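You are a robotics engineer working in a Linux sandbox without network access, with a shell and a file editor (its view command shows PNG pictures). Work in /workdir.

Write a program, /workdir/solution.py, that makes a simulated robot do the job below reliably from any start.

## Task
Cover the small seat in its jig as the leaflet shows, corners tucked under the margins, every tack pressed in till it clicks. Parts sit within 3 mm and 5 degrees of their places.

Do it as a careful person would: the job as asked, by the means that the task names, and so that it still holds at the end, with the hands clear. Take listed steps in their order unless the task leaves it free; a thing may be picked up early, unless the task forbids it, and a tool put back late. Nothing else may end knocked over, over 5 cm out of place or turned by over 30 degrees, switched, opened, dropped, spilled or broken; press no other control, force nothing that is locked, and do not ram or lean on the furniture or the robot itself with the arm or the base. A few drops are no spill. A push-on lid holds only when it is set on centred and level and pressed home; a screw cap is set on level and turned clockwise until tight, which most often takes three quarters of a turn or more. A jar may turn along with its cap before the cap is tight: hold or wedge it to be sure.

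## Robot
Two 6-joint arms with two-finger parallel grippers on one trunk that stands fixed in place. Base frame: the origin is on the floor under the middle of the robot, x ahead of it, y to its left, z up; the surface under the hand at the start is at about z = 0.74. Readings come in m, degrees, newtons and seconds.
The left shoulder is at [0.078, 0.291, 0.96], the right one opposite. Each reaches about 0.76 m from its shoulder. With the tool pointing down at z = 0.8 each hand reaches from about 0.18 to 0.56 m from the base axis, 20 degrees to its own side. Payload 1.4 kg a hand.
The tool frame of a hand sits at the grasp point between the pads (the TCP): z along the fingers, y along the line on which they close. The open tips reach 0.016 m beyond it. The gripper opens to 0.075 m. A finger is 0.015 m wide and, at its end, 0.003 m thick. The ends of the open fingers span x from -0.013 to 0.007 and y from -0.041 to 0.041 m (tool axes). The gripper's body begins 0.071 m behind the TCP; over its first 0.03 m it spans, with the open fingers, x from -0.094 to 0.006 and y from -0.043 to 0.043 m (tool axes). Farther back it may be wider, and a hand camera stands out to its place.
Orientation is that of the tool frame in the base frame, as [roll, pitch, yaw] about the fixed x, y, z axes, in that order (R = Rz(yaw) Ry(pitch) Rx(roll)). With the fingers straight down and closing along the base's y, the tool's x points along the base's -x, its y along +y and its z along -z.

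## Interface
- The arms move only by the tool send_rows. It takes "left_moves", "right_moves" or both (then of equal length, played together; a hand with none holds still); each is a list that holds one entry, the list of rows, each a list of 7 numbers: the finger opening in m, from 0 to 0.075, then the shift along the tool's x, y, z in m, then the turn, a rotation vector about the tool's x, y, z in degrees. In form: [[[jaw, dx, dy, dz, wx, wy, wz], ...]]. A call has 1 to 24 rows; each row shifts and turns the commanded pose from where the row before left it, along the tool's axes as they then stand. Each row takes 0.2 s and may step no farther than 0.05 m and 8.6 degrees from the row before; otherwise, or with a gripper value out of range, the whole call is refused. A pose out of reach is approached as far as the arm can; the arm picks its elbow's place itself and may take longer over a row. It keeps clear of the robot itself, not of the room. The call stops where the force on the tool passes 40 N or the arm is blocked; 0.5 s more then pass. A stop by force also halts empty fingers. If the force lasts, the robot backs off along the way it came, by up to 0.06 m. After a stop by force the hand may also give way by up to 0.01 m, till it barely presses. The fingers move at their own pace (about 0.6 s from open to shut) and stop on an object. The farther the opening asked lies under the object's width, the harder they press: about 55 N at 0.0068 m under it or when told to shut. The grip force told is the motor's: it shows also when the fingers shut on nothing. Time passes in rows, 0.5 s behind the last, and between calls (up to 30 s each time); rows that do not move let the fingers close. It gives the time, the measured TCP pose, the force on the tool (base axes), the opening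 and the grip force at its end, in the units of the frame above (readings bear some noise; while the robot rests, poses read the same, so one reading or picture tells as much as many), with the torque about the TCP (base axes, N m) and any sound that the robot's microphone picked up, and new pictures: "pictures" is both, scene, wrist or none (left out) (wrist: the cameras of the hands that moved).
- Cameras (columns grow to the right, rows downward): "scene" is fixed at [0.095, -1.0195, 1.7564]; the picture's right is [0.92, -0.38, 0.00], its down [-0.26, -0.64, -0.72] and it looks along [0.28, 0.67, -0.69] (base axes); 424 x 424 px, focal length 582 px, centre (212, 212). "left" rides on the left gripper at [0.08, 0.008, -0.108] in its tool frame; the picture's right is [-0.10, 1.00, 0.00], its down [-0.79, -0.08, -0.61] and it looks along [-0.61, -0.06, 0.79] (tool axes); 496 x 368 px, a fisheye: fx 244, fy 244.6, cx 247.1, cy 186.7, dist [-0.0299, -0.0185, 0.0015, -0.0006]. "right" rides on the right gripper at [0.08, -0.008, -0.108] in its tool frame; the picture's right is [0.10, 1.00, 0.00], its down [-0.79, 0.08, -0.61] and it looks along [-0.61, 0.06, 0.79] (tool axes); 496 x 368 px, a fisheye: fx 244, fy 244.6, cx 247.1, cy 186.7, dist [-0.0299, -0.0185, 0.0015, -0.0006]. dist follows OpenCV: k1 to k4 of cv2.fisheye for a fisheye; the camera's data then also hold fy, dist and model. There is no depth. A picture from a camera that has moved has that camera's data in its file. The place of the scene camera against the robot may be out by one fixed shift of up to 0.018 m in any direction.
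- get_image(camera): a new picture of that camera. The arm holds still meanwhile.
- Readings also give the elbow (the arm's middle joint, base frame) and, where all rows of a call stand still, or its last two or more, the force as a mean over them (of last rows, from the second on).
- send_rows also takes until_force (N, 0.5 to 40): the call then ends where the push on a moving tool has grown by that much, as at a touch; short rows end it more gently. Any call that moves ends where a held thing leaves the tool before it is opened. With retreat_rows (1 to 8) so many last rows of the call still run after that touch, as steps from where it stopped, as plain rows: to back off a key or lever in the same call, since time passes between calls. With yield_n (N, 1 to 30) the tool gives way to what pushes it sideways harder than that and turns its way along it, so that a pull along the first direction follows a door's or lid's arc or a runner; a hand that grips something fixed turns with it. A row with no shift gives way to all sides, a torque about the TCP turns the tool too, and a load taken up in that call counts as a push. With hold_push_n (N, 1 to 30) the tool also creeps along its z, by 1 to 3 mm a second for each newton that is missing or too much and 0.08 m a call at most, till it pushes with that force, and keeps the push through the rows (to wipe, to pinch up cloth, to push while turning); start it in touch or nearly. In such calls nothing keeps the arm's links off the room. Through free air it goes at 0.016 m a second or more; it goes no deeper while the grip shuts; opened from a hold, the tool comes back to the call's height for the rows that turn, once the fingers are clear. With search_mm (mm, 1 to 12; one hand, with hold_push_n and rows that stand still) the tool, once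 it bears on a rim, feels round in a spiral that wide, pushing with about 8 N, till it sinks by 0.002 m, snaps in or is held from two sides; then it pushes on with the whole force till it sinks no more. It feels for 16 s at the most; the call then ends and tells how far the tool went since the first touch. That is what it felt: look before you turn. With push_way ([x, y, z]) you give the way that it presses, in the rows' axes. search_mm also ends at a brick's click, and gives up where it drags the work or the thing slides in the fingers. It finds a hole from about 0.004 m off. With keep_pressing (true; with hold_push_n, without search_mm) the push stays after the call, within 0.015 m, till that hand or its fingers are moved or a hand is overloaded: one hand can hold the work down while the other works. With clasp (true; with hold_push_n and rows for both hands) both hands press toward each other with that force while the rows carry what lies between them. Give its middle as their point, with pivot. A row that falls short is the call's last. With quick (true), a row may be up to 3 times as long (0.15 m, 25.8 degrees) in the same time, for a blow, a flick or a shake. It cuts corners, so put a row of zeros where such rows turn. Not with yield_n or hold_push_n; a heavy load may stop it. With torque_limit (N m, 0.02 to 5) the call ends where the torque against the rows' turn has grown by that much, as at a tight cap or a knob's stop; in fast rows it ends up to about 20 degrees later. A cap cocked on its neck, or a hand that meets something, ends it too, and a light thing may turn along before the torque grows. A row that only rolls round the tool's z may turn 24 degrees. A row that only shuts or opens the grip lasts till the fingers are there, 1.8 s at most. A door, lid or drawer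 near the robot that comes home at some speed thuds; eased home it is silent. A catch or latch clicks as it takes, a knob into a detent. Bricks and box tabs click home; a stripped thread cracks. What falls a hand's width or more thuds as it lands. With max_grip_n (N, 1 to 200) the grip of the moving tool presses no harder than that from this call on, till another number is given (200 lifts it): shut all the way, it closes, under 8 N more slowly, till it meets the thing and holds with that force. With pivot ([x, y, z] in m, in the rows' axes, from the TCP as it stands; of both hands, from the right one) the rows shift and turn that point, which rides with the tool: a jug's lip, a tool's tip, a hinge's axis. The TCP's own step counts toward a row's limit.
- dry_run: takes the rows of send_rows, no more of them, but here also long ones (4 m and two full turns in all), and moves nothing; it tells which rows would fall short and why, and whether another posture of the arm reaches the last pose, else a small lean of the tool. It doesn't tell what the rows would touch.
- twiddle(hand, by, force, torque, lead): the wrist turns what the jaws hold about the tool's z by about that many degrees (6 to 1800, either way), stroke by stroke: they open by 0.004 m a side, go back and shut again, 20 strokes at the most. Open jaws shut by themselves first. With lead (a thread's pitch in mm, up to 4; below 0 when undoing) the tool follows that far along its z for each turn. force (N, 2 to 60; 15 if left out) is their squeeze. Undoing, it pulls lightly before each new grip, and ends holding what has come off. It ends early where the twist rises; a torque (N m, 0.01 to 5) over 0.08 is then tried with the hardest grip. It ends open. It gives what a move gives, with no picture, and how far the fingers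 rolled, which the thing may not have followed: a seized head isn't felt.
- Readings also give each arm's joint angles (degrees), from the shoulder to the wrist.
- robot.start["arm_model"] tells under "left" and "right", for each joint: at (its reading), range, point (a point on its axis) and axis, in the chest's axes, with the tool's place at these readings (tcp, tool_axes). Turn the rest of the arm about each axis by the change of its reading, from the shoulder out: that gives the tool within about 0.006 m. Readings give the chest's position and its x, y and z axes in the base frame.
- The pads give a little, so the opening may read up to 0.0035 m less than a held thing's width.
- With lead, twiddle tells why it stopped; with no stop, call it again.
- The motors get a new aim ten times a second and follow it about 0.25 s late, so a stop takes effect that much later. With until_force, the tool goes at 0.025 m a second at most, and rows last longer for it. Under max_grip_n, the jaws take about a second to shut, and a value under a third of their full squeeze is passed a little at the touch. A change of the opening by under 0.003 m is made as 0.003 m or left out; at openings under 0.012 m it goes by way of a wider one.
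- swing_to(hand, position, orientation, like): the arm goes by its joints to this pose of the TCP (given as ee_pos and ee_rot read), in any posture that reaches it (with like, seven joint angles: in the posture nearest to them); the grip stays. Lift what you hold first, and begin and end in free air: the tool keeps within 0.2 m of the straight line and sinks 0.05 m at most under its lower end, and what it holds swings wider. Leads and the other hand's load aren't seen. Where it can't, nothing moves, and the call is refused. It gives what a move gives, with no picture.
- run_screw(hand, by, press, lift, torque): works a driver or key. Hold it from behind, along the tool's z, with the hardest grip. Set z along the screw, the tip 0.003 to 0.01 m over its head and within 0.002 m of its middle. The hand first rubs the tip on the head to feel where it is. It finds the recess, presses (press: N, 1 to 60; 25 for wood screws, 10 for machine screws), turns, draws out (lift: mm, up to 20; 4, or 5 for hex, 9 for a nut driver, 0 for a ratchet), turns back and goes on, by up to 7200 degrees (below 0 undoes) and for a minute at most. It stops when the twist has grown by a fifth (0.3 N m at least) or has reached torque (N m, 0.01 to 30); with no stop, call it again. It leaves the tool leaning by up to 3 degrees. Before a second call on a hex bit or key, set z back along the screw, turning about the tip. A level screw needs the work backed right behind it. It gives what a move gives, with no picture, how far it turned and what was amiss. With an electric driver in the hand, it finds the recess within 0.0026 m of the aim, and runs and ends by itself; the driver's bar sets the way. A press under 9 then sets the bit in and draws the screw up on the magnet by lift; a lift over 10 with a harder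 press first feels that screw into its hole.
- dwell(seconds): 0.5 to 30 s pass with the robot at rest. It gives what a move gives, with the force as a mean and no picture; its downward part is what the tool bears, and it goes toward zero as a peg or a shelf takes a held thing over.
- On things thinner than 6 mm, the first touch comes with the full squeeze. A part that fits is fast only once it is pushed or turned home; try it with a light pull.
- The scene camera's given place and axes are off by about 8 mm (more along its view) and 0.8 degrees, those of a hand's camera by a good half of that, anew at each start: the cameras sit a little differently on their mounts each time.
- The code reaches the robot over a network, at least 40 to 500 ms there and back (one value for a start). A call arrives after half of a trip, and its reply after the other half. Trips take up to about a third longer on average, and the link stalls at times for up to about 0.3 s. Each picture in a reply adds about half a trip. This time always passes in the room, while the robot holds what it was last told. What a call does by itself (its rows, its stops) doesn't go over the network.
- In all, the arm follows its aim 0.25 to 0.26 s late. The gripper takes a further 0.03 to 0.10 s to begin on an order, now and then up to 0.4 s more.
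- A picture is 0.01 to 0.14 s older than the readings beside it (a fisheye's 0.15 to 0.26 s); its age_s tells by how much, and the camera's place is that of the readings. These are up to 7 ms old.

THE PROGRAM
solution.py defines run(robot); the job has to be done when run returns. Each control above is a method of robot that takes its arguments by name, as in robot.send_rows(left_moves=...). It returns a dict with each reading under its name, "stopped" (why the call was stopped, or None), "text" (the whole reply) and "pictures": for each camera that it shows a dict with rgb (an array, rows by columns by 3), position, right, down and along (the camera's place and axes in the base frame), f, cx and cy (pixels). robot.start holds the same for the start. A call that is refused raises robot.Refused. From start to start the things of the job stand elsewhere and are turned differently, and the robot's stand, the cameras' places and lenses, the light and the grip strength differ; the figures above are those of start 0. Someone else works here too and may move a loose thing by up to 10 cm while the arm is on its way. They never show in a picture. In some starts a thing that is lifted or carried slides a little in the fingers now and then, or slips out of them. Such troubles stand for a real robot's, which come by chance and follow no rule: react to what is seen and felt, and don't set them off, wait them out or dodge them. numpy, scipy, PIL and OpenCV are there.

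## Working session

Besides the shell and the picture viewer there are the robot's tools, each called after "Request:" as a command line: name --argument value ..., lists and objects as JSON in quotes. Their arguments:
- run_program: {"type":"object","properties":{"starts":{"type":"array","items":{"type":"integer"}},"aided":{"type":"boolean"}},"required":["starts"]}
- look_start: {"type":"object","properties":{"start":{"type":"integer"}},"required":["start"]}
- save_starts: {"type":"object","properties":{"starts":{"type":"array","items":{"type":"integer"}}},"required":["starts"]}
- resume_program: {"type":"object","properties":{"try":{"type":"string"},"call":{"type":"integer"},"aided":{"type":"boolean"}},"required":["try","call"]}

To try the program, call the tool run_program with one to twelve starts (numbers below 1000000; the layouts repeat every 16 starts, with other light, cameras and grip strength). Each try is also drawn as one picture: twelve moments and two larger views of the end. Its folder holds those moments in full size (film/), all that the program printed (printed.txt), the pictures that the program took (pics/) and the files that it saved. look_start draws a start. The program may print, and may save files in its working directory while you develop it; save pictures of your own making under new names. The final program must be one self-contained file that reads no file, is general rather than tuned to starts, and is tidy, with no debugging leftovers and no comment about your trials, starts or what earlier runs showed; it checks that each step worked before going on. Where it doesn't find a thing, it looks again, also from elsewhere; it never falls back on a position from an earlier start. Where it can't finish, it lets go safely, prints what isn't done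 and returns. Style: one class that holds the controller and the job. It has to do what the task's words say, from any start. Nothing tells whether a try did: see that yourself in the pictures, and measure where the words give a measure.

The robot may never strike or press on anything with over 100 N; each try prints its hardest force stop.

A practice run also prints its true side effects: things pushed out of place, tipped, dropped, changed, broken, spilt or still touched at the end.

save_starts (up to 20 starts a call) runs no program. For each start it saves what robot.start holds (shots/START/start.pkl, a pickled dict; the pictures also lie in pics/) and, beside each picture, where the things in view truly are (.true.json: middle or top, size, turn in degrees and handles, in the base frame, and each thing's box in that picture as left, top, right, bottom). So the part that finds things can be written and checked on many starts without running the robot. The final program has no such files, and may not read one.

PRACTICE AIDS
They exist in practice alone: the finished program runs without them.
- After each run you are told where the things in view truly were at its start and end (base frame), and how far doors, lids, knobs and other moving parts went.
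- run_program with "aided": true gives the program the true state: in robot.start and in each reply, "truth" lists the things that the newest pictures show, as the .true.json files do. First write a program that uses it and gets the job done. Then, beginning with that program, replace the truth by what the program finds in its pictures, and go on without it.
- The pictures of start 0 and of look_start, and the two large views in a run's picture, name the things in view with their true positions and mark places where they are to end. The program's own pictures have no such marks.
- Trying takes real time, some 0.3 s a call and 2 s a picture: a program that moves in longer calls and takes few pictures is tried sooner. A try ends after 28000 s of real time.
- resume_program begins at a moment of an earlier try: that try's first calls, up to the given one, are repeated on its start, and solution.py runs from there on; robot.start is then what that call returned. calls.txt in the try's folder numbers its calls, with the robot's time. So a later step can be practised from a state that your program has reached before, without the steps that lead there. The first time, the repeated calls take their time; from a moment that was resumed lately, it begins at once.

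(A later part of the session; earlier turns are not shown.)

```bash
cd /workdir && sed -n 1,420p core.py
```

```text
from itertools import chain, islice, product, tee
from types import SimpleNamespace as Bag

import cv2
import numpy as np
from scipy.linalg import block_diag, solve_triangular
from scipy.ndimage import distance_transform_cdt
from scipy.spatial.transform import Rotation

SIDES = ('left', 'right')
JOINTS = [0, 1, 3, 4, 5, 6]
UP = np.array([0., 0., 1.])
SHELF = np.array([0.175, 0., 0.852])

# The jig's frame: origin on the mat under the middle of the seat, x away from the robot, z up.
RACK_HOLES = np.array([(-0.145, s * 0.305 + k * 0.045, 0.015) for s in (1, -1) for k in range(-2, 3)])
PLY_HOLES = np.array([(s * 0.076, k * 0.06, 0.) for s in (1, -1) for k in (-1, 0, 1)]
                     + [(s * 0.03, k * 0.101, 0.) for s in (1, -1) for k in (1, -1)])

FINGER_HOLES = np.array([(0., 0.029, 0.), (0., -0.029, 0.)])
FINGER_HOLE_RADIUS, EYELET_OUT, FLAP_LENGTH = 0.016, 0.0205, 0.035
# An eyelet's brass rim and its bore; where the brass glints as white as the linen, only the bore shows.
EYELET_RADII = (0.0057, 0.0035)
LEANS = np.array(list(product((-16, -8, 0, 8, 16), (-21, -14, -7, 0, 7, 14, 21))))
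SLAB_CORNERS = np.array([(i * 0.094, k * 0.119, 0.) for i in (1, -1) for k in (1, -1)])
CIRCLE = np.array([(np.cos(a), np.sin(a)) for a in np.arange(32) * np.pi / 16])
TABLE, TABLE_EDGE, TABLE_END, MAT_FRONT, MAT_BACK, MAT_SIDE = -0.012, -0.236, -0.495, -0.21, 0.15, 0.44
FIXTURES = [(TABLE_EDGE, 1, TABLE_END, 1, -1, TABLE), (MAT_FRONT, MAT_BACK, -MAT_SIDE, MAT_SIDE, -1, 0),
            (-0.157, -0.133, 0.1925, 0.4175, -1, 0.015), (-0.157, -0.133, -0.4175, -0.1925, -1, 0.015),
            (0.16, 1, -0.22, 0.22, -1, 0.06), (0.185, 1, -0.22, 0.22, -1, 0.14), (0.22, 1, -0.22, 0.22, -1, 0.32),
            *((-x, x, -y, y, -1, 0.046) for x, y in ((0.1, 0.1), (0.092, 0.108), (0.084, 0.116), (0.076, 0.125))),
            *((-0.112, 0.112, y - 0.019, y + 0.019, -1, 0.018) for y in (0.077, -0.077)),
            *((x - 0.018, x + 0.018, -0.137, 0.137, -1, 0.018) for x in (0.052, -0.052)),
            *((x - 0.008, x + 0.008, y - 0.11, y + 0.11, -1, 0.008) for x in (-0.035, 0.085) for y in (0.305, -0.305))]
MAT_COLOUR = np.array([74., 90., 78.], np.float32)
HEAD_RADIUS, HEAD_HALF, PIN_RADIUS, PIN_END = 0.008, 0.004, 0.0018, 0.018
GRIP_WIDTHS = {'head': 0.015, 'pin': 0.0028, 'ends': 0.021}
STEEP, CARRY, RIM, TACK_TOP = 33, 0.098, 0.046, 0.058
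TACK_GROUNDS = [(-0.14, 0.09), (-0.14, 0.27), (-0.14, 0.44), (0.02, 0.42), (0.02, 0.22), (0., 0.04), (-0.1, 0.57)]
SURVEY = [(-0.05, 0.3, 0.13, 0, 5), (-0.12, 0.3, 0.09, 0, 0), (-0.11, 0.28, 0.1, 60, 10), (-0.11, 0.3, 0.1, -70, 5),
          (-0.03, 0.305, 0.1, 0, 25), (-0.13, 0.22, 0.09, -20, -15), (-0.1, 0.16, 0.14, -50, 10),
          (-0.08, 0.08, 0.16, -35, 25), (-0.03, 0.04, 0.14, -25, 38)]
PITCHES = (0, 15, -15, 30, -30, 40, 47)
SWEEP_PITCHES = (-25, -12, 0, 12, 24, 34, 42, 48, 53)
FEELERS = 0.001 * np.array([(0, 0), (2.5, 0), (-2.5, 0), (0, 2.5), (0, -2.5), (5, 0), (-5, 0)])
RUN_UPS = 0.001 * np.array([(9, 0), (12, -2), (15, 2), (19, -3), (24, 0)])
FINGERTIP = np.array([0.005, 0., 0.0165])
# The ply's circling descent drags the foam back and to the left, so the middle of the two is this far from the ply's.
DRAG = np.array([0.0006, 0.0005, 0.])

# A finger's outline in the tool's axes: x, z and its thickness there.
FINGER = np.array([(0.006, -0.051, 0.023), (0.006, -0.03, 0.014), (0.006, -0.015, 0.008), (0.006, -0.006, 0.006),
                   (0.006, 0., 0.0045), (0.006, 0.005, 0.0037), (0.006, 0.01, 0.003), (0.006, 0.0145, 0.0025),
                   (0.002, 0.0165, 0.0025), (-0.004, 0.0165, 0.0025), (-0.009, 0.014, 0.0025), (-0.013, 0.011, 0.003),
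                   (-0.018, 0.007, 0.0035), (-0.024, 0.002, 0.0045), (-0.033, -0.005, 0.006), (-0.048, -0.017, 0.009),
                   (-0.07, -0.034, 0.016), (-0.092, -0.051, 0.023)])
SHUT_FINGERS = np.vstack([np.linspace(a, b, 6)[:, [0, 2, 1]] * [1, side, 1] for a, b in zip(FINGER, FINGER[1:])
                          for side in (1, -1)])
# Balls (x, y, z, radius) that cover the rest of the hand: the rail, the motor, the wrist and the camera.
HAND = np.array([(x, y, -0.08, 0.02) for x in (-0.012, -0.044, -0.078) for y in (-0.032, 0, 0.032)]
                + [(-0.044, 0, -0.125, 0.036), (-0.044, 0, -0.19, 0.055), (0.086, 0, -0.117, 0.012)]
                + [(x, 0, -0.12, 0.008) for x in (0.01, 0.035, 0.06)])

# An arm's errors: joint zeros, camera shift and turn, base shift and tilt, sag, link lengths, play, lens.
ZERO, SHIFT, TURN, BASE, TILT, SAG, LINK, PLAY, LENS = (
    slice(a, b) for a, b in zip((0, 6, 9, 12, 15, 17, 21, 23, 26), (6, 9, 12, 15, 17, 21, 23, 26, 29)))
ARM_PRIOR = np.r_[np.zeros(17), np.radians([0.03, 0.1, 0.8, 0.8]), 0, 0, np.radians([0.11, 0.04, 0.04]), 0, 0.5, 0.5]
ARM_SPREAD = np.r_[np.radians([2, 1, 1, 1.5, 1.5, 4]), 0.005, 0.003, 0.006, np.radians([0.4] * 3), [0.015] * 3,
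                   np.radians([1, 1]), np.radians([0.08, 0.12, 0.4, 1]), 0.001, 0.001, np.radians([0.05] * 3),
                   0.002, 0.4, 0.4]
QUIVER = np.radians([1.8, 2.4, 1.2])
SLACK = np.radians([0.06, 0.04, 0.05, 0.1, 0.08, 0.08])


def unit(v):
    v = np.asarray(v, float)
    return v / np.linalg.norm(v, axis=-1, keepdims=True)


def skew(v):
    return np.array([[0, -v[2], v[1]], [v[2], 0, -v[0]], [-v[1], v[0], 0]])


def turn(v):
    """The rotation matrix of a rotation vector."""
    return cv2.Rodrigues(np.asarray(v, float))[0]


def rotvec(rot):
    return Rotation.from_matrix(rot).as_rotvec()


def squared(rot):
    u, _, v = np.linalg.svd(rot)
    return u @ v


def about_z(degrees):
    return turn(UP * np.radians(degrees))


def wrap(degrees):
    return (degrees + 180) % 360 - 180


def bearing(v):
    return np.degrees(np.arctan2(v[1], v[0]))


def attitude(yaw=0., pitch=0., roll=0.):
    """A tool that faces along yaw, its fingers swung forward by pitch and to the right by roll."""
    return (about_z(yaw) @ turn([-np.radians(roll), 0, 0]) @ turn([0, -np.radians(pitch), 0])
            @ np.diag([-1., 1., -1.]))


def forward(arm, q):
    """Tool place and axes, joint points and joint axes at the joint angles q (radians)."""
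    rot, shift, points, axes = np.eye(3), np.zeros(3), [], []
    for point, axis, angle in zip(arm.points, arm.axes, q - arm.q0):
        points.append(rot @ point + shift)
        axes.append(rot @ axis)
        rot = rot @ turn(axis * angle)
        shift = points[-1] - rot @ point
    return rot @ arm.tcp + shift, rot @ arm.tool, np.array(points), np.array(axes)


def inverse(arm, pos, rot, q):
    """Joint angles near q for a tool pose, or None."""
    last = np.inf
    for _ in range(40):
        p, r, points, axes = forward(arm, q)
        miss = np.r_[pos - p, 0.2 * rotvec(rot @ r.T)]
        size = np.linalg.norm(miss)
        if size < 2e-5:
            return q
        if abs(last - size) < 1e-5:
            break
        last = size
        jac = np.vstack([np.cross(axes, p - points).T, 0.2 * axes.T])
        step = np.linalg.solve(jac.T @ jac + 1e-6 * np.eye(6), jac.T @ miss)
        q = np.clip(q + step * min(1, 0.5 / np.abs(step).max()), arm.low, arm.high)
    return None


def weight_torques(rot, points, axes):
    """About what the arm's own weight puts on joints two to five."""
    masses = [((points[1] + points[2]) / 2, 1.3), ((points[2] + points[3]) / 2, 1.0), (points[3], 0.4),
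              (points[4], 0.4), (points[5] + 0.03 * rot[:, 2], 0.7)]
    torques = []
    for j in range(1, 5):
        lever = sum(mass * (place - points[j]) for place, mass in masses[j - 1:])
        torques.append(9.81 * (axes[j, 1] * lever[0] - axes[j, 0] * lever[1]))
    return np.array(torques)


def to_pixels(lens, points):
    """Pixels of points that are given in the camera's axes."""
    r = np.hypot(points[..., 0], points[..., 1]) + 1e-12
    angle = np.arctan2(r, points[..., 2])
    if lens.dist is None:
        bent = np.tan(np.minimum(angle, 1.5))
    else:
        bent = angle * np.polyval(np.r_[lens.dist[::-1], 1], np.minimum(angle, 1.6) ** 2)
    return points[..., :2] * (bent / r)[..., None] * lens.focal + lens.centre


def to_rays(lens, pixels):
    m = (np.asarray(pixels, float) - lens.centre) / lens.focal
    bent = np.linalg.norm(m, axis=-1) + 1e-12
    angle = np.arctan(bent)
    if lens.dist is not None:
        for _ in range(8):
            angle = bent / np.polyval(np.r_[lens.dist[::-1], 1], angle ** 2)
    return np.concatenate([m * (np.sin(angle) / bent)[..., None], np.cos(angle)[..., None]], -1)


def project(view, points):
    return to_pixels(view.lens, (np.asarray(points, float) - view.pos) @ view.rot)


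def on_level(view, pixels, z):
    rays = to_rays(view.lens, pixels) @ view.rot.T
    return view.pos + rays * ((z - view.pos[2]) / np.minimum(rays[..., 2], -1e-6))[..., None]


def sample(image, pixels):
    flat = np.asarray(pixels, np.float32).reshape(-1, 2)
    grid = np.resize(flat, (-(-len(flat) // 1024), 1024, 2))
    values = cv2.remap(image, grid, None, cv2.INTER_LINEAR)
    return values.reshape(-1, *image.shape[2:])[:len(flat)].reshape(*np.shape(pixels)[:-1], *image.shape[2:])


def mat_colour(rgb, last):
    """The mat's colour in a picture: at first the greenest common dark colour, later what is near the last one."""
    colours = cv2.GaussianBlur(rgb, (0, 0), 1)[::3, ::3].reshape(-1, 3) + 0.1
    colours = colours[(colours[:, 1] > 35) & (colours[:, 1] < 165)]
    hues, hue = np.log(colours[:, ::2] / colours[:, 1:2]), np.log(last[::2] / last[1])
    if last is MAT_COLOUR:
        greenness = np.exp(-np.maximum(hues.sum(1), -0.33) / 0.06)
        counts = np.histogram2d(*hues.T, bins=38, range=[(-0.4, -0.02)] * 2, weights=greenness)[0]
        hue = 0.01 * np.array(np.unravel_index(cv2.GaussianBlur(counts, (0, 0), 2).argmax(), counts.shape)) - 0.395
    near = np.linalg.norm(hues - hue, axis=1) < 0.06
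    return np.median(colours[near], 0) if near.sum() > 600 else last


def balanced(rgb, mat):
    """A picture with the camera's cast and brightness taken out, and the red of what is overexposed made up."""
    blown = ramp(rgb[..., 0] / np.percentile(rgb[..., 0], 99.5), 0.9, 0.95)
    red, green, blue = np.moveaxis(rgb * MAT_COLOUR / mat, -1, 0)
    red = red + blown * np.maximum((1.02 + 0.18 * ramp(green / (blue + 1), 1.37, 1.43)) * green - red, 0)
    return np.dstack([red, green, blue]).astype(np.float32)


def wood_holes(rgb):
    """Middles of the small dark spots that have wood all round."""
    red = rgb[..., 0]
    ground = cv2.blur(cv2.morphologyEx(rgb, cv2.MORPH_CLOSE, cv2.getStructuringElement(cv2.MORPH_ELLIPSE, (17, 17))),
                      (5, 5))
    woody = (ground[..., 0] > 1.1 * ground[..., 1]) & (ground[..., 1] > 1.15 * ground[..., 2]) & (ground[..., 0] > 40)
    count, labels, boxes, _ = cv2.connectedComponentsWithStats(((red < 0.7 * ground[..., 0]) & woody).astype(np.uint8))
    found = []
    for i in range(1, count):
        x, y, w, h, area = boxes[i]
        if area < 3 or max(w, h) > 18 or min(x, y, red.shape[1] - x - w, red.shape[0] - y - h) < 4:
            continue
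        window = np.s_[y - 3:y + h + 3, x - 3:x + w + 3]
        spot = (labels[window] == i).astype(np.uint8)
        inner = cv2.dilate(spot, np.ones((3, 3)))
        ring = rgb[window][cv2.dilate(spot, np.ones((5, 5))) > inner]
        level = np.median(ring[:, 0]) + 1e-6
        wood = (ring[:, 0] > 1.08 * ring[:, 1]) & (ring[:, 1] > 1.12 * ring[:, 2])
        weight = np.clip(0.92 - red[window] / level, 0, 0.45) * inner
        if wood.mean() > 0.95 and ring[:, 0].min() > 0.7 * level and weight.sum() > 1:
            rows, columns = np.mgrid[window]
            found.append([(weight * columns).sum() / weight.sum(), (weight * rows).sum() / weight.sum()])
    return np.array(found).reshape(-1, 2)


def match_pattern(pattern, seen, turns, reach, tolerance):
    """Lay a flat pattern on seen points: (score, pairs, turn, shift) of the best fit."""
    best = (0, [], 0, np.zeros(2))
    middle = pattern.mean(0)
    for angle in turns if len(seen) else ():
        turned = (pattern - middle) @ about_z(angle)[:2, :2].T + middle
        offsets = seen[None] - turned[:, None]
        shifts = offsets.reshape(-1, 2)
        shifts = shifts[np.linalg.norm(shifts, axis=1) < reach]
        if not len(shifts):
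            continue
        gaps = np.linalg.norm(offsets[None] - shifts[:, None, None], axis=-1)
        scores = np.clip(1 - (gaps.min(2) / tolerance) ** 2, 0, 1).sum(1) - 0.3 * np.linalg.norm(shifts, axis=1) / reach
        k = scores.argmax()
        if scores[k] > best[0]:
            pairs = [(i, row.argmin()) for i, row in enumerate(gaps[k]) if row.min() < tolerance]
            best = (scores[k], pairs, angle, shifts[k])
    return best


def ramp(values, low, high):
    return np.clip((values - low) / (high - low), 0, 1)


def streaks(layer):
    """By what share thin things in a layer of a picture are brighter than what is round them."""
    ground = cv2.morphologyEx(layer, cv2.MORPH_OPEN, np.ones((9, 9)))
    return (layer - ground) / (ground + 25)


def looks_like(stuff, view, rgb):
    """From 0 to 1, how well colours of a picture fit foam, ply or linen. Overexposed foam loses its yellow."""
    red, green, blue = np.moveaxis(np.log(rgb + 4), -1, 0)
    if stuff == 'foam':
        yellow = np.maximum(ramp(green - blue, 0.11, 0.19), ramp(rgb[..., 1] / view.brightest, 0.92, 0.96))
        return yellow * ramp(np.abs(red - green), 0.17, 0.12) * ramp(green, 3.9, 4.3)
    if stuff == 'ply':
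        return ramp(red - blue, 0.36, 0.5) * ramp(red - green, 0.08, 0.14) * ramp(red, 3.7, 4.1)
    return ramp(np.abs(red - blue), 0.42, 0.3) * ramp(red - green, -0.15, -0.1) * ramp(green, 3.7, 4.1)


def ring_map(view, centre, axes, radius, reach, stuff):
    """Places in a plane round a centre, and how much each looks like the middle of a round opening in some stuff."""
    size = int(8 * reach / radius) + 1
    places = centre + np.mgrid[-size - 10:size + 11, -size - 10:size + 11].transpose(1, 2, 0) @ axes * radius / 8
    pixels = project(view, places)
    rgb, free = sample(view.rgb, pixels), sample(view.free, pixels)
    colour, weight = np.log(rgb + 10), looks_like(stuff, view, rgb) * free
    total = 0
    for way in CIRCLE:
        inner, outer = (np.s_[i:i + 2 * size + 1, k:k + 2 * size + 1]
                        for i, k in (10 + np.round(r * way).astype(int) for r in (6.3, 9.9)))
        total += weight[outer] * free[inner] * np.tanh(np.linalg.norm(colour[outer] - colour[inner], axis=-1) / 0.35)
    return places[10:-10, 10:-10].reshape(-1, 3), cv2.blur(total / len(CIRCLE), (2, 2)).ravel()


def ring_middle(view, centre, axes, radius):
    """The exact middle of a round edge and the share of it that shows."""
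    radii = radius * np.linspace(0.6, 1.4, 33)
    middles = (radii[1:] + radii[:-1]) / 2
    for width in (0.3, 0.2, 0.2):
        pixels = project(view, centre + radii[:, None, None] * (CIRCLE @ axes))
        rgb = sample(view.rgb, pixels)
        likely = np.exp(-((middles / radius - 1) / width) ** 2 / 2)
        slopes = np.linalg.norm(np.diff(rgb, axis=0), axis=-1) * likely[:, None]
        edges = middles @ slopes ** 4 / ((slopes ** 4).sum(0) + 1e-9) - radius
        shows = sample(view.free, pixels[8:-8]).all(0) & (slopes.sum(0) > 0.1 * np.linalg.norm(rgb[-1], axis=-1))
        weights, design = 1. * shows, np.c_[CIRCLE, np.ones(len(CIRCLE))]
        for _ in range(4):
            weighted = design.T * weights
            fit = np.linalg.solve(weighted @ design + np.diag([0.01, 0.01, 3]), weighted @ edges)
            weights = shows / (1 + ((edges - design @ fit) / 0.0005) ** 2)
        centre = centre + fit[:2] @ axes
    return centre, weights.mean()


def hole_pair(view, rough, lean):
    """The middles of a slab's finger holes if it leans by so many degrees about x and y, and how well that fits."""
    tilt = turn(np.radians([*lean, 0]))
    rays, middle = rough - view.pos, rough.mean(0) - view.pos
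    ends, shares = zip(*(ring_middle(view, view.pos + ray * (middle @ tilt[:, 2]) / (ray @ tilt[:, 2]), tilt.T[:2],
                                     FINGER_HOLE_RADIUS) for ray in rays))
    scale = 0.058 / (np.linalg.norm(ends[0] - ends[1]) + 1e-6)
    return Bag(ends=view.pos + scale * (ends - view.pos), lean=lean, tilt=tilt,
               score=np.mean(shares) - abs(scale - 1) - 0.003 * np.linalg.norm(lean) - 0.04 * lean.any())


def outline_fit(view, slab, pos, rot):
    """Correct a slab's pose by its outline in a picture; None if too little of the outline fits."""
    stuff = looks_like(slab.name, view, cv2.GaussianBlur(view.rgb, (0, 0), 0.7)).astype(np.float32)
    sides = [(way, half, length) for way, half, length in zip(np.eye(3)[:2], slab.half, slab.half[::-1] - 0.03)]
    outward = np.array([sign * way for way, _, _ in sides for sign in (1, -1) for _ in range(15)])
    edges = np.array([sign * half * way + along * np.cross(UP, way) for way, half, length in sides for sign in (1, -1)
                      for along in np.linspace(-length, length, 15)])
    fit = np.zeros(6)
    for reach in (40, 30, 18, 10, 6, 6):
        spread = 0.001 * np.array([4, 0.01, 1, 0.1, 100, 0.1] if reach > 10 else [4, 1, 2, 5, 100, 10])
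        middle, axes = pos + fit[:3], turn(fit[3:]) @ rot
        faced = ((axes.T @ (view.pos - middle) - edges) * outward).sum(1) > 0
        points = middle + (edges - np.outer(faced, slab.thickness * UP)) @ axes.T
        pixels = project(view, points)
        slopes = np.stack([project(view, points + step) - pixels for step in 1e-6 * np.eye(3)], -1) / 1e-6
        normals = unit(np.einsum('nij,nj->ni', slopes, np.cross(UP, outward) @ axes.T))[:, ::-1] * [1, -1]
        normals *= np.sign(((pixels - project(view, middle)) * normals).sum(1))[:, None]
        steps = np.arange(-reach - 3, reach + 3.1, 0.5)
        lines = pixels[:, None] + steps[:, None] * normals[:, None]
        values, free = sample(stuff, lines), sample(view.free, lines)
        falls = (values[:, :-8] - values[:, 8:]) * free[:, :-8] * free[:, 8:]
        falls = cv2.blur(falls, (7, 1)) * (1 - 0.3 * np.abs(steps[4:-4]) / reach)
        pulls = np.einsum('ni,nij->nj', normals, slopes)
        jac = np.c_[pulls, np.cross(points - middle, pulls)]
        miss, step = steps[4:-4][falls.argmax(1)], np.zeros(6)
        for blur in (reach, reach / 3, reach / 6):
            weights = (falls.max(1) > 0.4) / (1 + ((miss - jac @ step) / blur) ** 2) ** 2
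            normal = (jac.T * weights) @ jac + np.diag(spread ** -2.)
            step = np.linalg.solve(normal, (jac.T * weights) @ miss - fit / spread ** 2)
        fit += step
    return (pos + fit[:3], turn(fit[3:]) @ rot) if weights.sum() > 15 else None


def hand_balls(jaw):
    """The hand as balls (x, y, z, radius) in the tool's axes."""
    x, z, thickness = FINGER.T
    return np.vstack([np.c_[x, side * (jaw / 2 + part * thickness), z, 0 * z] for side in (1, -1) for part in (0, 1)]
                     + [HAND])


def slab_hold(pitch, roll, depth):
    """The tool's pose over the middle of a slab's top that has the fingertips in the middle of its holes."""
    rot = attitude(0, pitch, roll)
    outline = FINGER[:, :2] @ rot[:, ::2].T
    rim = outline[:, 2].min() + depth
    lowest = outline[:, 2].argmin()
    ends = [[np.interp(rim, half[:, 2], half[:, k]) for k in range(3)]
            for half in (outline[lowest:], outline[lowest::-1])]
    return -np.mean(ends, 0), rot


def bounds(points, margin):
    """The box under and round some points."""
    low, high = np.min(points, 0) - margin, np.max(points, 0) + margin
    return low[0], high[0], low[1], high[1], -1, high[2]


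def box_gaps(points, boxes):
    """Distances from points to boxes (x, x, y, y, z, z); below zero inside."""
    outside = np.maximum(boxes[:, 0::2] - points[:, None], points[:, None] - boxes[:, 1::2])
    return np.linalg.norm(np.maximum(outside, 0), axis=-1) + np.minimum(outside.max(-1), 0)


def over_mat(points, margin=0.):
    return (points[..., 0] > MAT_FRONT - margin) & (np.abs(points[..., 1]) < MAT_SIDE + margin)


def tack_gaps(points, tack):
    along = (points - tack.head) @ tack.axis
    across = np.linalg.norm(points - tack.head - along[:, None] * tack.axis, axis=1)
    outside = np.c_[np.abs(along) - HEAD_HALF, across - HEAD_RADIUS]
    head = np.linalg.norm(np.maximum(outside, 0), axis=1) + np.minimum(outside.max(1), 0)
    return np.minimum(head, np.hypot(along - np.clip(along, 0, PIN_END - PIN_RADIUS), across) - PIN_RADIUS)


def tack_extent(axis, way):
    """How far a tack reaches from the middle of its head along a direction."""
    share = axis @ way
    return max(HEAD_HALF * abs(share) + HEAD_RADIUS * np.sqrt(max(1 - share ** 2, 0)), PIN_END * share)


def finger_extent(rot, way):
    """How far the fingers reach from the tool's point along a direction."""
    return (FINGER[:, :2] @ (way @ rot)[::2]).max()


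def tack_axis(yaw, rise):
    yaw, rise = np.radians(yaw), np.radians(rise)
    return np.stack([np.cos(yaw) * np.cos(rise), np.sin(yaw) * np.cos(rise), np.sin(rise) + 0 * yaw], -1)


def lay_pitches(held):
    """The pitches of the hand at which a held tack lies about level, the best first."""
    rises = {pitch: np.degrees(np.arcsin((attitude(0, pitch) @ held.axis)[2])) for pitch in PITCHES}
    return sorted((pitch for pitch in PITCHES if -15 < rises[pitch] < 22), key=lambda pitch: abs(rises[pitch]) // 5)
```

```bash
cd /workdir && sed -n 420,860p core.py
```

```text
    return sorted((pitch for pitch in PITCHES if -15 < rises[pitch] < 22), key=lambda pitch: abs(rises[pitch]) // 5)


def tack_match(patch, heads, axes):
    """How much of a patch each tack pose (the head's middle, the way of the pin) explains; about 1 at best."""
    offsets = heads - patch.eye
    scale = (patch.distance / (offsets @ patch.ray))[:, None]
    spots = (patch.grid[None] - (offsets @ patch.plane.T * scale)[:, None]) / scale[..., None]
    flat = axes @ patch.plane.T + 1e-9
    side_on, facing = np.linalg.norm(flat, axis=1)[:, None], -(axes @ patch.ray)[:, None]
    flat = flat / side_on
    along = spots[..., 0] * flat[:, :1] + spots[..., 1] * flat[:, 1:]
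    across = np.abs(spots[..., 1] * flat[:, :1] - spots[..., 0] * flat[:, 1:])
    bulge = np.abs(facing) * np.sqrt(np.maximum(HEAD_RADIUS ** 2 - across ** 2, 0))
    head = ramp(np.maximum(across - HEAD_RADIUS, np.abs(along) - HEAD_HALF * side_on - bulge), 0.0007, -0.0007)
    nearest = np.clip(along, HEAD_HALF * side_on, (PIN_END - PIN_RADIUS) * side_on)
    pin = ramp(np.hypot(along - nearest, across) - PIN_RADIUS, 0.0007, -0.0007)
    pin = pin * (1 - head * (facing < 0))
    return (head * (1 - pin)) @ patch.head + pin @ patch.pin


def make_flap(name, pivot, inward, half):
    """A piece of linen that turns about a level line: upright at 0 degrees, folded in at 90."""
    pivot, inward = np.array(pivot, float), unit(inward)
    axis = np.cross(UP, inward)
    holes = np.flatnonzero((PLY_HOLES - pivot) @ inward < 0.021)
    eyelets = np.outer(PLY_HOLES[holes] @ axis, axis) + EYELET_OUT * UP
    return Bag(name=name, pivot=pivot, inward=inward, axis=axis, half=half, holes=holes, eyelets=eyelets, part=None,
               tries=0)


class Trouble(Exception):
    """A step that didn't work."""


class SeatCoverer:
    def __init__(self, robot):
        self.robot = robot
        self.reply = robot.start
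        self.arms = {side: self.make_arm(side, k) for k, side in enumerate(SIDES)}
        self.origin, self.heading = np.array([0.5, 0., 0.752]), np.eye(3)
        self.prior, spread = np.tile(ARM_PRIOR, 2), np.tile(ARM_SPREAD, 2)
        self.fit = self.prior.copy()
        self.covariance, self.sureness = np.diag(spread ** 2), np.diag(spread ** -2.)
        self.sightings, self.tacks, self.phantoms, self.active = [], [], [], None
        self.holes, self.misses = ['empty'] * len(PLY_HOLES), np.zeros(len(PLY_HOLES))
        self.floor = 0.004
        self.boxes = {'anything': [(-0.25, 1, -1, 1, -1, 0.12)]}
        self.foam = Bag(name='foam', part=None, home=np.array([0.025, 0.305, 0.038]), seated=0.034, thickness=0.03,
                        half=np.array([0.091, 0.1175]), depth=0.014, squeeze=12, drop=0.016,
                        halfway=np.array([0.007, 0.272, 0.008]))
        self.ply = Bag(name='ply', part=None, home=np.array([0.025, -0.305, 0.017]), seated=0.043, thickness=0.009,
                       half=np.array([0.0935, 0.119]), depth=0.012, squeeze=35, drop=0.,
                       halfway=np.array([0.007, -0.272, 0.008]), covered=False)
        self.corners = [make_flap(f'{x} {y} corner', (i * 0.085, k * 0.11, 0.044), (-i, -k, 0), 0.01)
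                        for x, i in (('back', 1), ('front', -1)) for y, k in (('left', 1), ('right', -1))]
        self.margins = [make_flap('back margin', (0.0965, 0, 0.046), (-1, 0, 0), 0.095),
                        make_flap('left margin', (0, 0.1215, 0.046), (0, -1, 0), 0.07),
                        make_flap('right margin', (0, -0.1215, 0.046), (0, 1, 0), 0.07),
                        make_flap('front margin', (-0.0965, 0, 0.046), (1, 0, 0), 0.095)]
        self.take(robot.start)
        for arm in self.arms.values():
            arm.aim = arm.now.pos, arm.now.rot

    # ---------------------------------------------------------------- the arms and their errors

    def make_arm(self, side, index):
        start = self.robot.start
        model, picture = start['arm_model'][side], start['pictures'][side]
        chest, axes = np.array(start['chest position']), np.array(start['chest axes']).T
        limits = np.radians(model['range'])[JOINTS]
        arm = Bag(side=side, params=slice(index * len(ARM_PRIOR), (index + 1) * len(ARM_PRIOR)),
                  q0=np.radians(model['at'])[JOINTS], low=limits[:, 0] + 0.03, high=limits[:, 1] - 0.03,
                  points=np.array(model['point'])[JOINTS] @ axes.T + chest,
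                  axes=unit(np.array(model['axis'])[JOINTS] @ axes.T), tcp=axes @ model['tcp'] + chest,
                  tool=squared(axes @ np.array(model['tool_axes']).T), now=None, slack=np.zeros(6), slack_at=None,
                  jaw=min(0.075, start[side + '_width']), held=None,
                  mat=mat_colour(picture['rgb'].astype(np.float32), MAT_COLOUR))
        arm.low[2] = np.radians(21)
        rot = Rotation.from_euler('xyz', start[side + '_ee_rot'], degrees=True).as_matrix()
        arm.camera_pos = rot.T @ (picture['position'] - np.array(start[side + '_ee_pos']))
        arm.camera_rot = rot.T @ squared(np.array([picture[k] for k in ('right', 'down', 'along')]).T)
        arm.lens = Bag(focal=np.array([picture['f'], picture['fy']]), centre=np.array([picture['cx'], picture['cy']]),
                       dist=np.array(picture['dist']))
        return arm

    def take(self, reply):
        """Keep the readings of a reply. A snap or a pop comes from the tack nearest to the working hand."""
        self.reply = reply
        for side, arm in self.arms.items():
            q = np.radians(reply[side + '_joint angles'])[JOINTS]
            lag = np.zeros(6) if arm.now is None else np.clip(arm.now.lag + (q - arm.now.q) / np.radians(0.15), -1, 1)
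            arm.now = Bag(q=q, lag=lag, pos=np.array(reply[side + '_ee_pos']),
                          rot=Rotation.from_euler('xyz', reply[side + '_ee_rot'], degrees=True).as_matrix())
            arm.width = reply[side + '_width']
        heard = str(reply.get('heard'))
        if self.ply.covered and ('snap' in heard or 'pop' in heard):
            nearest = np.linalg.norm((PLY_HOLES - self.tool(self.active)[0])[:, :2], axis=1).argmin()
            self.holes[nearest] = 'home' if heard.rfind('snap') > heard.rfind('pop') else 'standing'

    def foot(self, arm):
        """About where an arm's first joint is in the jig's frame."""
        return self.heading.T @ (arm.points[0] - self.origin)

    def true_tool(self, arm, reading, slack=0.):
        """Where the tool really is in the jig's frame at a reading, and how that depends on the arm's errors."""
        x = self.fit[arm.params]
        p0, r0, points, axes = forward(arm, reading.q)
        torques = weight_torques(r0, points, axes)
        errors = x[ZERO] + slack
        errors[1:5] += x[SAG] * torques
        errors[[0, 4, 5]] -= x[PLAY] * reading.lag[[0, 4, 5]]
        p1, r1, points, axes = forward(arm, reading.q + errors)
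        links = unit(points[2:4] - points[1:3])
        frame = self.heading.T @ turn(np.r_[x[TILT], 0])
        foot = self.heading.T @ (points[0] - self.origin) + x[BASE]
        pos = foot + frame @ (p1 + reading.pos - p0 + x[LINK] @ links - points[0])
        rot = frame @ r1 @ r0.T @ reading.rot
        points, axes = foot + (points - points[0]) @ frame.T, axes @ frame.T
        joints = np.vstack([np.cross(axes, pos - points).T, axes.T])
        jac = np.zeros((6, len(x)))
        jac[:, ZERO], jac[:, SAG] = joints, joints[:, 1:5] * torques
        jac[:, PLAY] = -joints[:, [0, 4, 5]] * reading.lag[[0, 4, 5]]
        jac[:3, BASE], jac[:3, LINK] = np.eye(3), frame @ links.T
        jac[:3, TILT], jac[3:, TILT] = np.cross(self.heading[:2], pos - foot).T, self.heading[:2].T
        return pos, rot, jac

    def slack_near(self, arm, q):
        """The joints' play as last seen; it counts only near that posture."""
        if arm.slack_at is None:
            return np.zeros(6)
        return arm.slack * np.exp(-np.sum((q - arm.slack_at) ** 2) / 0.3 ** 2)

    def tool(self, arm):
        return self.true_tool(arm, arm.now, self.slack_near(arm, arm.now.q))[:2]

    def posture(self, arm, pos, rot, near=None):
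        """The reading at which the tool really has this pose, or None if it is out of reach."""
        want_pos, want_rot = self.origin + self.heading @ pos, self.heading @ rot
        if near is None:
            wrist = want_pos - 0.2 * want_rot[:, 2] - 0.044 * want_rot[:, 0] - arm.points[0]
            swing = np.radians(bearing(wrist))
            roll = np.radians(wrap(bearing([want_rot[1, 1], -want_rot[0, 1]]) - bearing(wrist)))
            sign = np.sign(arm.axes[0, 2])
            q = np.clip([sign * swing, 0.6, 1.4, 0.9, 1.57, -sign * roll], arm.low, arm.high)
            near = Bag(q=q, lag=arm.now.lag)
            near.pos, near.rot = forward(arm, q)[:2]
        wide = Bag(**{**vars(arm), 'low': arm.low - 0.1, 'high': arm.high + 0.1})
        for _ in range(3):
            p, r, _ = self.true_tool(arm, near, self.slack_near(arm, near.q))
            goal_pos = near.pos + self.heading @ (pos - p)
            goal_rot = self.heading @ rot @ r.T @ self.heading.T @ near.rot
            q = inverse(wide, goal_pos, goal_rot, near.q)
            if q is None:
                return None
            near = Bag(q=q, lag=arm.now.lag, pos=goal_pos, rot=goal_rot)
        return near if np.all(q > arm.low) and np.all(q < arm.high) else None

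    def goal(self, arm, pos, rot):
        goal = None if pos is None else self.posture(arm, pos, rot)
        if goal is None:
            raise Trouble(f'a place is out of the {arm.side} arm\'s reach')
        return goal

    def note(self, *what):
        pass

    # ---------------------------------------------------------------- seeing

    def place_view(self, view, slack=0.):
        """Give a hand camera's picture its true place and lens; returns how the place depends on the errors."""
        arm = self.arms[view.side]
        x = self.fit[arm.params]
        view.tool_pos, view.tool_rot, jac = self.true_tool(arm, view.reading, slack)
        lever = view.tool_rot @ (arm.camera_pos + x[SHIFT])
        view.pos, view.rot = view.tool_pos + lever, view.tool_rot @ turn(x[TURN]) @ arm.camera_rot
        view.lens = Bag(focal=arm.lens.focal * (1 + x[LENS][0]), centre=arm.lens.centre + x[LENS][1:],
                        dist=arm.lens.dist)
        jac[:3] -= skew(lever) @ jac[3:]
        jac[:3, SHIFT] = jac[3:, TURN] = view.tool_rot
        return jac

    def make_view(self, arm, picture):
        axes = squared(np.array([picture[k] for k in ('right', 'down', 'along')]).T)
        reading = Bag(**{**vars(arm.now), 'rot': axes @ arm.camera_rot.T})
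        rgb = picture['rgb'].astype(np.float32)
        arm.mat = mat_colour(rgb, arm.mat)
        view = Bag(side=arm.side, reading=reading, rgb=balanced(rgb, arm.mat), width=arm.width, marks=[])
        view.brightest = np.percentile(view.rgb[..., 1], 99.5)
        self.place_view(view, self.slack_near(arm, reading.q))
        view.free = self.hand_mask(view)
        return view

    def new_part(self, pose, spread):
        """Add the unknown pose (x, y, z, turns about x, y, z) of a thing to the fit; returns where it is kept."""
        self.prior, self.fit = np.r_[self.prior, pose], np.r_[self.fit, pose]
        self.covariance = block_diag(self.covariance, np.diag(np.square(spread)))
        self.sureness = block_diag(self.sureness, np.diag(1 / np.square(spread)))
        return slice(len(self.fit) - 6, len(self.fit))

    def loosen(self):
        """Allow for the jig, the seat in it and the ply in that having been shoved a little since the last picture."""
        ways, shove = np.zeros((len(self.fit), 7)), 0.0006 if self.ply.covered else 0.0012
        for arm in self.arms.values():
            ways[arm.params][BASE, :3] = np.c_[shove * np.eye(3)[:, :2], 0.002 * np.cross(UP, self.foot(arm))]
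            ways[arm.params][ZERO.start, 2] = 0.002 * arm.axes[0, 2]
        if self.ply.covered:
            ways[self.ply.part][:2, 3:5] = 0.0004 * np.eye(2)
            for part in filter(None, (thing.part for thing in [self.ply] + self.margins)):
                ways[part][:2, 5:] = 0.001 * np.eye(2)
        self.covariance = self.covariance + ways @ ways.T
        self.prior, self.sureness, self.sightings = self.fit.copy(), np.linalg.inv(self.covariance), []

    def set_flap(self, flap, angle, doubt):
        edges = [FLAP_LENGTH * turn(np.radians(angle + k * doubt) * flap.axis) @ UP for k in (-1.4, 1.4)]
        self.boxes[flap.name] = [bounds([flap.pivot + side * flap.half * flap.axis + edge
                                         for side in (1, -1) for edge in edges + [0]], 0.001)]
        if len(flap.eyelets):
            flap.part = self.new_part(np.r_[flap.pivot, np.radians(angle) * flap.axis],
                                      np.r_[[0.0002 + 0.00006 * doubt] * 2, 0.0002,
                                            np.radians(doubt) * np.abs(flap.axis) + 1e-4])

    def set_slab(self, slab, pos, rot, spread):
        slab.part = self.new_part(np.r_[pos, rotvec(rot)], spread)
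        self.boxes[slab.name] = [bounds(self.on_part(slab.part, (SLAB_CORNERS + SLAB_CORNERS[0] * [i, k, 0]) / 4), 0)
                                 for i, k in product((-3, -1, 1, 3), repeat=2)]

    def on_part(self, part, points):
        if part is None:
            return np.array(points, float)
        return self.fit[part][:3] + np.asarray(points, float) @ turn(self.fit[part][3:]).T

    def mark_model(self, view, marks):
        """Where marks (part, point) should show, how that depends on the fit, and on the joints' play."""
        arm = self.arms[view.side]
        place = self.place_view(view)
        points = np.array([view.tool_pos + view.tool_rot @ mark[1] if mark[0] == 'hand' else self.on_part(*mark[:2])
                           for mark in marks])
        pixels = project(view, points)
        slopes = np.stack([project(view, points + step) - pixels for step in 1e-6 * np.eye(3)], -1) / 1e-6
        jac = np.zeros((len(marks), 2, len(self.fit)))
        for row, slope, point, pixel, mark in zip(jac, slopes, points, pixels, marks):
            own = np.hstack([-slope, slope @ skew(point - view.pos)]) @ place
            own[:, LENS] = np.c_[pixel - view.lens.centre, np.eye(2)]
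            if mark[0] == 'hand':
                own[:, ZERO] = own[:, BASE.start:LENS.start] = 0
            row[:, arm.params] = own
            if isinstance(mark[0], slice):
                row[:, mark[0]] = np.hstack([slope, -slope @ skew(point - self.fit[mark[0]][:3])])
        jac = jac.reshape(-1, len(self.fit))
        return pixels.ravel(), jac, jac[:, arm.params][:, ZERO] * SLACK

    def weigh(self, view):
        """Turn a picture's marks (part, point, pixel, blur) into their share of the normal equations."""
        pixels, jac, play = self.mark_model(view, view.marks)
        miss = np.concatenate([mark[2] for mark in view.marks]) - pixels
        noise = np.diag(np.repeat([mark[3] for mark in view.marks], 2) ** 2) + play @ play.T
        root = np.linalg.cholesky(noise)
        view.rows = solve_triangular(root, jac, lower=True)
        view.values = solve_triangular(root, miss + jac @ self.fit, lower=True)
        view.slack = SLACK * (play.T @ np.linalg.solve(noise, miss))

    def refit(self, views):
        for view in views:
            self.weigh(view)
        normal, right = self.sureness.copy(), np.zeros(len(self.fit))
        for view in self.sightings:
            n = view.rows.shape[1]
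            normal[:n, :n] += view.rows.T @ view.rows
            right[:n] += view.rows.T @ (view.values - view.rows @ self.prior[:n])
        self.covariance = np.linalg.inv(normal)
        self.fit = self.prior + self.covariance @ right

    def learn(self, view, marks):
        """Refine the fit by the marks seen in a picture, leaving out those that don't agree with the rest."""
        marks = list(marks)
        while marks:
            pixels, jac, play = self.mark_model(view, marks)
            miss = np.concatenate([mark[2] for mark in marks]) - pixels
            doubt = jac @ self.covariance @ jac.T
            noise = np.diag(np.repeat([mark[3] for mark in marks], 2) ** 2 + 1e-3 * np.diag(doubt)) + play @ play.T
            sureness = np.linalg.inv(doubt + 2 * noise)
            odd = np.abs(sureness @ miss / np.sqrt(np.diag(sureness))).reshape(-1, 2).max(1)
            if odd.max() < 4:
                break
            marks.pop(odd.argmax())
        arm, view.marks = self.arms[view.side], marks
        if marks:
            sighting = Bag(side=view.side, reading=view.reading, marks=marks)
            self.sightings.append(sighting)
            own = [other for other in self.sightings if other.side == view.side]
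            for _ in range(3):
                self.refit(own if len(own) < 16 else [sighting])
            self.weigh(sighting)
            arm.slack, arm.slack_at = sighting.slack, view.reading.q
        self.place_view(view, self.slack_near(arm, view.reading.q))
        return len(marks)

    def doubts(self, view, part, points, normal):
        """How far from its place in a plane each point may show; infinite where it is out of sight."""
        pixels, jac, play = self.mark_model(view, [(part, point) for point in points])
        blur = np.sqrt((((jac @ self.covariance) * jac).sum(1) + (play ** 2).sum(1)).reshape(-1, 2).max(1))
        rays = self.on_part(part, points) - view.pos
        grain = (rays ** 2).sum(1) / (np.abs(rays @ normal) + 1e-6) / view.lens.focal[0]
        shows = sample(view.free, pixels.reshape(-1, 2)) * (np.abs(unit(rays) @ normal) > 0.3)
        return np.where(shows, (3 * blur + 1) * grain, np.inf), grain

    def hole_marks(self, view, holes, part, points):
        """Pair the holes seen in a picture with the drilled holes of a part."""
        places = self.on_part(part, points)
        reach = min(self.doubts(view, part, points, UP)[0].min() + 0.002, 0.022)
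        seen = on_level(view, holes, places[:, 2].mean())[:, :2]
        _, pairs, _, _ = match_pattern(places[:, :2], seen, np.arange(-8, 9, 2) if reach > 0.008 else [0], reach, 0.004)
        return [(part, points[i], holes[k], 0.15) for i, k in pairs if len(pairs) >= (1 if reach < 0.008 else 3)]

    def ring_marks(self, view, part, points, axes, radii, stuff):
        """Find the round openings of a part in a picture by the first of their edges that shows plainly."""
        axes = axes @ turn(self.fit[part][3:]).T
        marks = []
        for point, reach, grain in zip(points, *self.doubts(view, part, points, np.cross(*axes))):
            for radius, least in zip(radii, (0.55, 0.8)) if reach < 9 * radii[0] and radii[0] > 2.5 * grain else ():
                places, scores = ring_map(view, self.on_part(part, point), axes, radius, min(reach, 0.018), stuff)
                middle, share = ring_middle(view, places[scores.argmax()], axes, radius)
                if scores.max() > least and share > 0.65:
                    marks.append((part, point, project(view, middle), 0.3 / share ** 2))
                    break
        return marks

    def find_marks(self, view):
        holes = wood_holes(view.rgb)
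        marks = self.tip_marks(view)
        for rack in (RACK_HOLES[:5], RACK_HOLES[5:]):
            marks += self.hole_marks(view, holes, None, rack)
        if self.ply.part and not self.ply.covered:
            marks += self.hole_marks(view, holes, self.ply.part, PLY_HOLES)
        for slab in (self.foam, self.ply):
            if slab.part:
                marks += self.ring_marks(view, slab.part, FINGER_HOLES, np.eye(3)[:2], [FINGER_HOLE_RADIUS], slab.name)
        for flap in self.margins:
            empty = [eyelet for eyelet, hole in zip(flap.eyelets, flap.holes) if self.holes[hole] == 'empty']
            if flap.part and empty:
                facing = np.sign((view.pos - flap.pivot) @ turn(self.fit[flap.part][3:]) @ flap.inward)
                marks += self.ring_marks(view, flap.part, empty + 0.001 * facing * flap.inward,
                                         np.array([flap.axis, UP]), EYELET_RADII, 'linen')
        return marks

    def look(self, arm):
        """Take a picture and refine the fit by all that is known in it."""
        view = self.picture(arm)
        self.learn(view, self.find_marks(view))
        return view

    def tip_marks(self, view):
        """The hand's own fingertips, where they stand against something bright."""
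        marks = []
        for side in (1, -1) if view.width > 0.04 else ():
            point = FINGERTIP + [0, side * (view.width / 2 + 0.0013), 0]
            tip, base = project(view, view.tool_pos + np.array([point, point - [0.004, 0, 0.01]]) @ view.tool_rot.T)
            way = unit(base - tip)
            along, across = np.mgrid[-26:26:0.25, -20:20:0.25]
            pixels = tip + along[..., None] * way + across[..., None] * [way[1], -way[0]]
            red = sample(view.rgb[..., 0], pixels)
            bright, dark = np.median(red[:24]), np.percentile(red[-40:], 12)
            _, labels, boxes, _ = cv2.connectedComponentsWithStats((red < (bright + dark) / 2).astype(np.uint8))
            finger = labels == np.bincount(labels[-8:].ravel(), minlength=2)[1:].argmax() + 1
            if bright < 1.9 * dark or not finger.any() or finger[:24].any():
                continue
            end = along[finger].min()
            if 15 < (finger & (along < end + 6)).sum() / 16 < 45:
                marks.append(('hand', point, pixels[finger & (along < end + 2)].mean(0) - way, 0.5))
        return marks

    def hand_mask(self, view):
        """The pixels that the arm's own hand and the robot's body leave free."""
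        free = np.zeros(view.rgb.shape[:2], np.uint8)
        cv2.circle(free, tuple(int(v) for v in view.lens.centre), 255, 1, -1)
        x, z, thickness = FINGER.T
        for side in (1, -1):
            edges = [np.c_[x, side * (view.width / 2 + y), z] for y in (0 * x - 0.0005, thickness + 0.0005)]
            for k in range(len(FINGER) // 2 - 1):
                slab = np.vstack([edge[[k, k + 1, -k - 1, -k - 2]] for edge in edges])
                pixels = project(view, view.tool_pos + slab @ view.tool_rot.T)
                cv2.fillConvexPoly(free, cv2.convexHull(pixels.round().astype(np.int32)), 0)
            root = view.tool_pos + view.tool_rot @ [0.004, side * (view.width / 2 + 0.018), -0.052]
            cv2.circle(free, tuple(int(v) for v in project(view, root)), 26, 0, -1)
        free[int(view.lens.centre[1]) + 65:, 100:395] = 0
        _, front, _, _, _, top = self.shelf()
        if view.pos[2] > top:
            rows, columns = np.mgrid[:free.shape[0]:4, :free.shape[1]:4]
            ahead = (on_level(view, np.stack([columns, rows], -1) + 1.5, top)[..., 0] - front).clip(-1, 1)
            free[cv2.resize(ahead, free.shape[::-1]) < 0] = 0
        return cv2.erode(free, np.ones((3, 3)))

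    def tint(self, view):
        """Work out, pixel by pixel, what looks like a tack's head and what like its pin."""
        if hasattr(view, 'head'):
            return
        rgb = cv2.GaussianBlur(view.rgb, (0, 0), 0.7)
        rows, columns = np.mgrid[:rgb.shape[0]:4, :rgb.shape[1]:4]
        places = on_level(view, np.stack([columns, rows], -1) + 1.5, TABLE).clip(-2, 2)
        places = cv2.resize(places, rgb.shape[1::-1])
        view.inside = np.minimum(places[..., 0] - TABLE_EDGE, places[..., 1] - TABLE_END).astype(np.float32)
        distances = np.linalg.norm(places - view.pos, axis=-1) * (1 - 0.016 / (view.pos[2] - TABLE))
        view.grain = distances / view.lens.focal[0]
        red, green, blue = (rgb + 3).transpose(2, 0, 1)
        plain = ramp(np.log(red / np.maximum(green, blue)), -0.15, -0.03)
        wood = ramp(np.log(red / blue), 0.36, 0.5) * ramp(red, 35, 55)
        # A strip of table between a head and the table's edge is a streak like a pin in blue, but not in red.
        pale = np.minimum(ramp(streaks(blue), 0.1, 0.42), ramp(streaks(red), 0.05, 0.3) + (view.inside > 0.008))
        view.head = plain * (1 - wood) * ramp(green, 125, 100)
        view.pin = pale * (1 - wood)
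        view.brown = np.log(red / green)

    def patch(self, view, point):
        """The surroundings of a point as the camera faces them, weighted for tack_match.

        The floor may be as brown as a head, so what shows beyond the table's edge counts half. The mat's edge may hide
        part of a head that lies beside it.
        """
        self.tint(view)
        ray = unit(point - view.pos)
        across = unit(np.cross(ray, view.rot[:, 1]))
        patch = Bag(eye=view.pos, ray=ray, distance=np.linalg.norm(point - view.pos),
                    plane=np.array([across, np.cross(ray, across)]))
        grid = np.mgrid[-0.024:0.0241:0.001, -0.024:0.0241:0.001].reshape(2, -1).T
        patch.grid = grid[np.linalg.norm(grid, axis=1) < 0.024]
        pixels = project(view, point + patch.grid @ patch.plane)
        head, pin, free, on_table = (sample(layer.astype(np.float32), pixels)
                                     for layer in (view.head, view.pin, view.free, view.inside > 0.002))
        hidden = (point[2] < 0) & over_mat(on_level(view, pixels, 0.), 0.001) & ~over_mat(on_level(view, pixels, TABLE))
        patch.head = free * np.clip(2 * head - 1, hidden - 1., 0.5 + 0.5 * on_table) / 180
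        patch.pin = free * (2 * pin + 0.9 * head - 0.7) / 120
        patch.seen = free[np.linalg.norm(patch.grid, axis=1) < 0.01].mean()
        return patch

    def see_tacks(self, view):
        """The tacks in a picture. Heads may run together with other dark things, so the blobs' cores are tried too."""
        self.tint(view)
        blobs = ((view.head > 0.5) & (view.inside > 0.002) & (view.free > 0)).astype(np.uint8)
        blobs = cv2.morphologyEx(blobs, cv2.MORPH_OPEN, cv2.getStructuringElement(cv2.MORPH_ELLIPSE, (4, 4)))
        depth, from_pin = (cv2.distanceTransform(mask.astype(np.uint8), cv2.DIST_L2, 3) * view.grain
```

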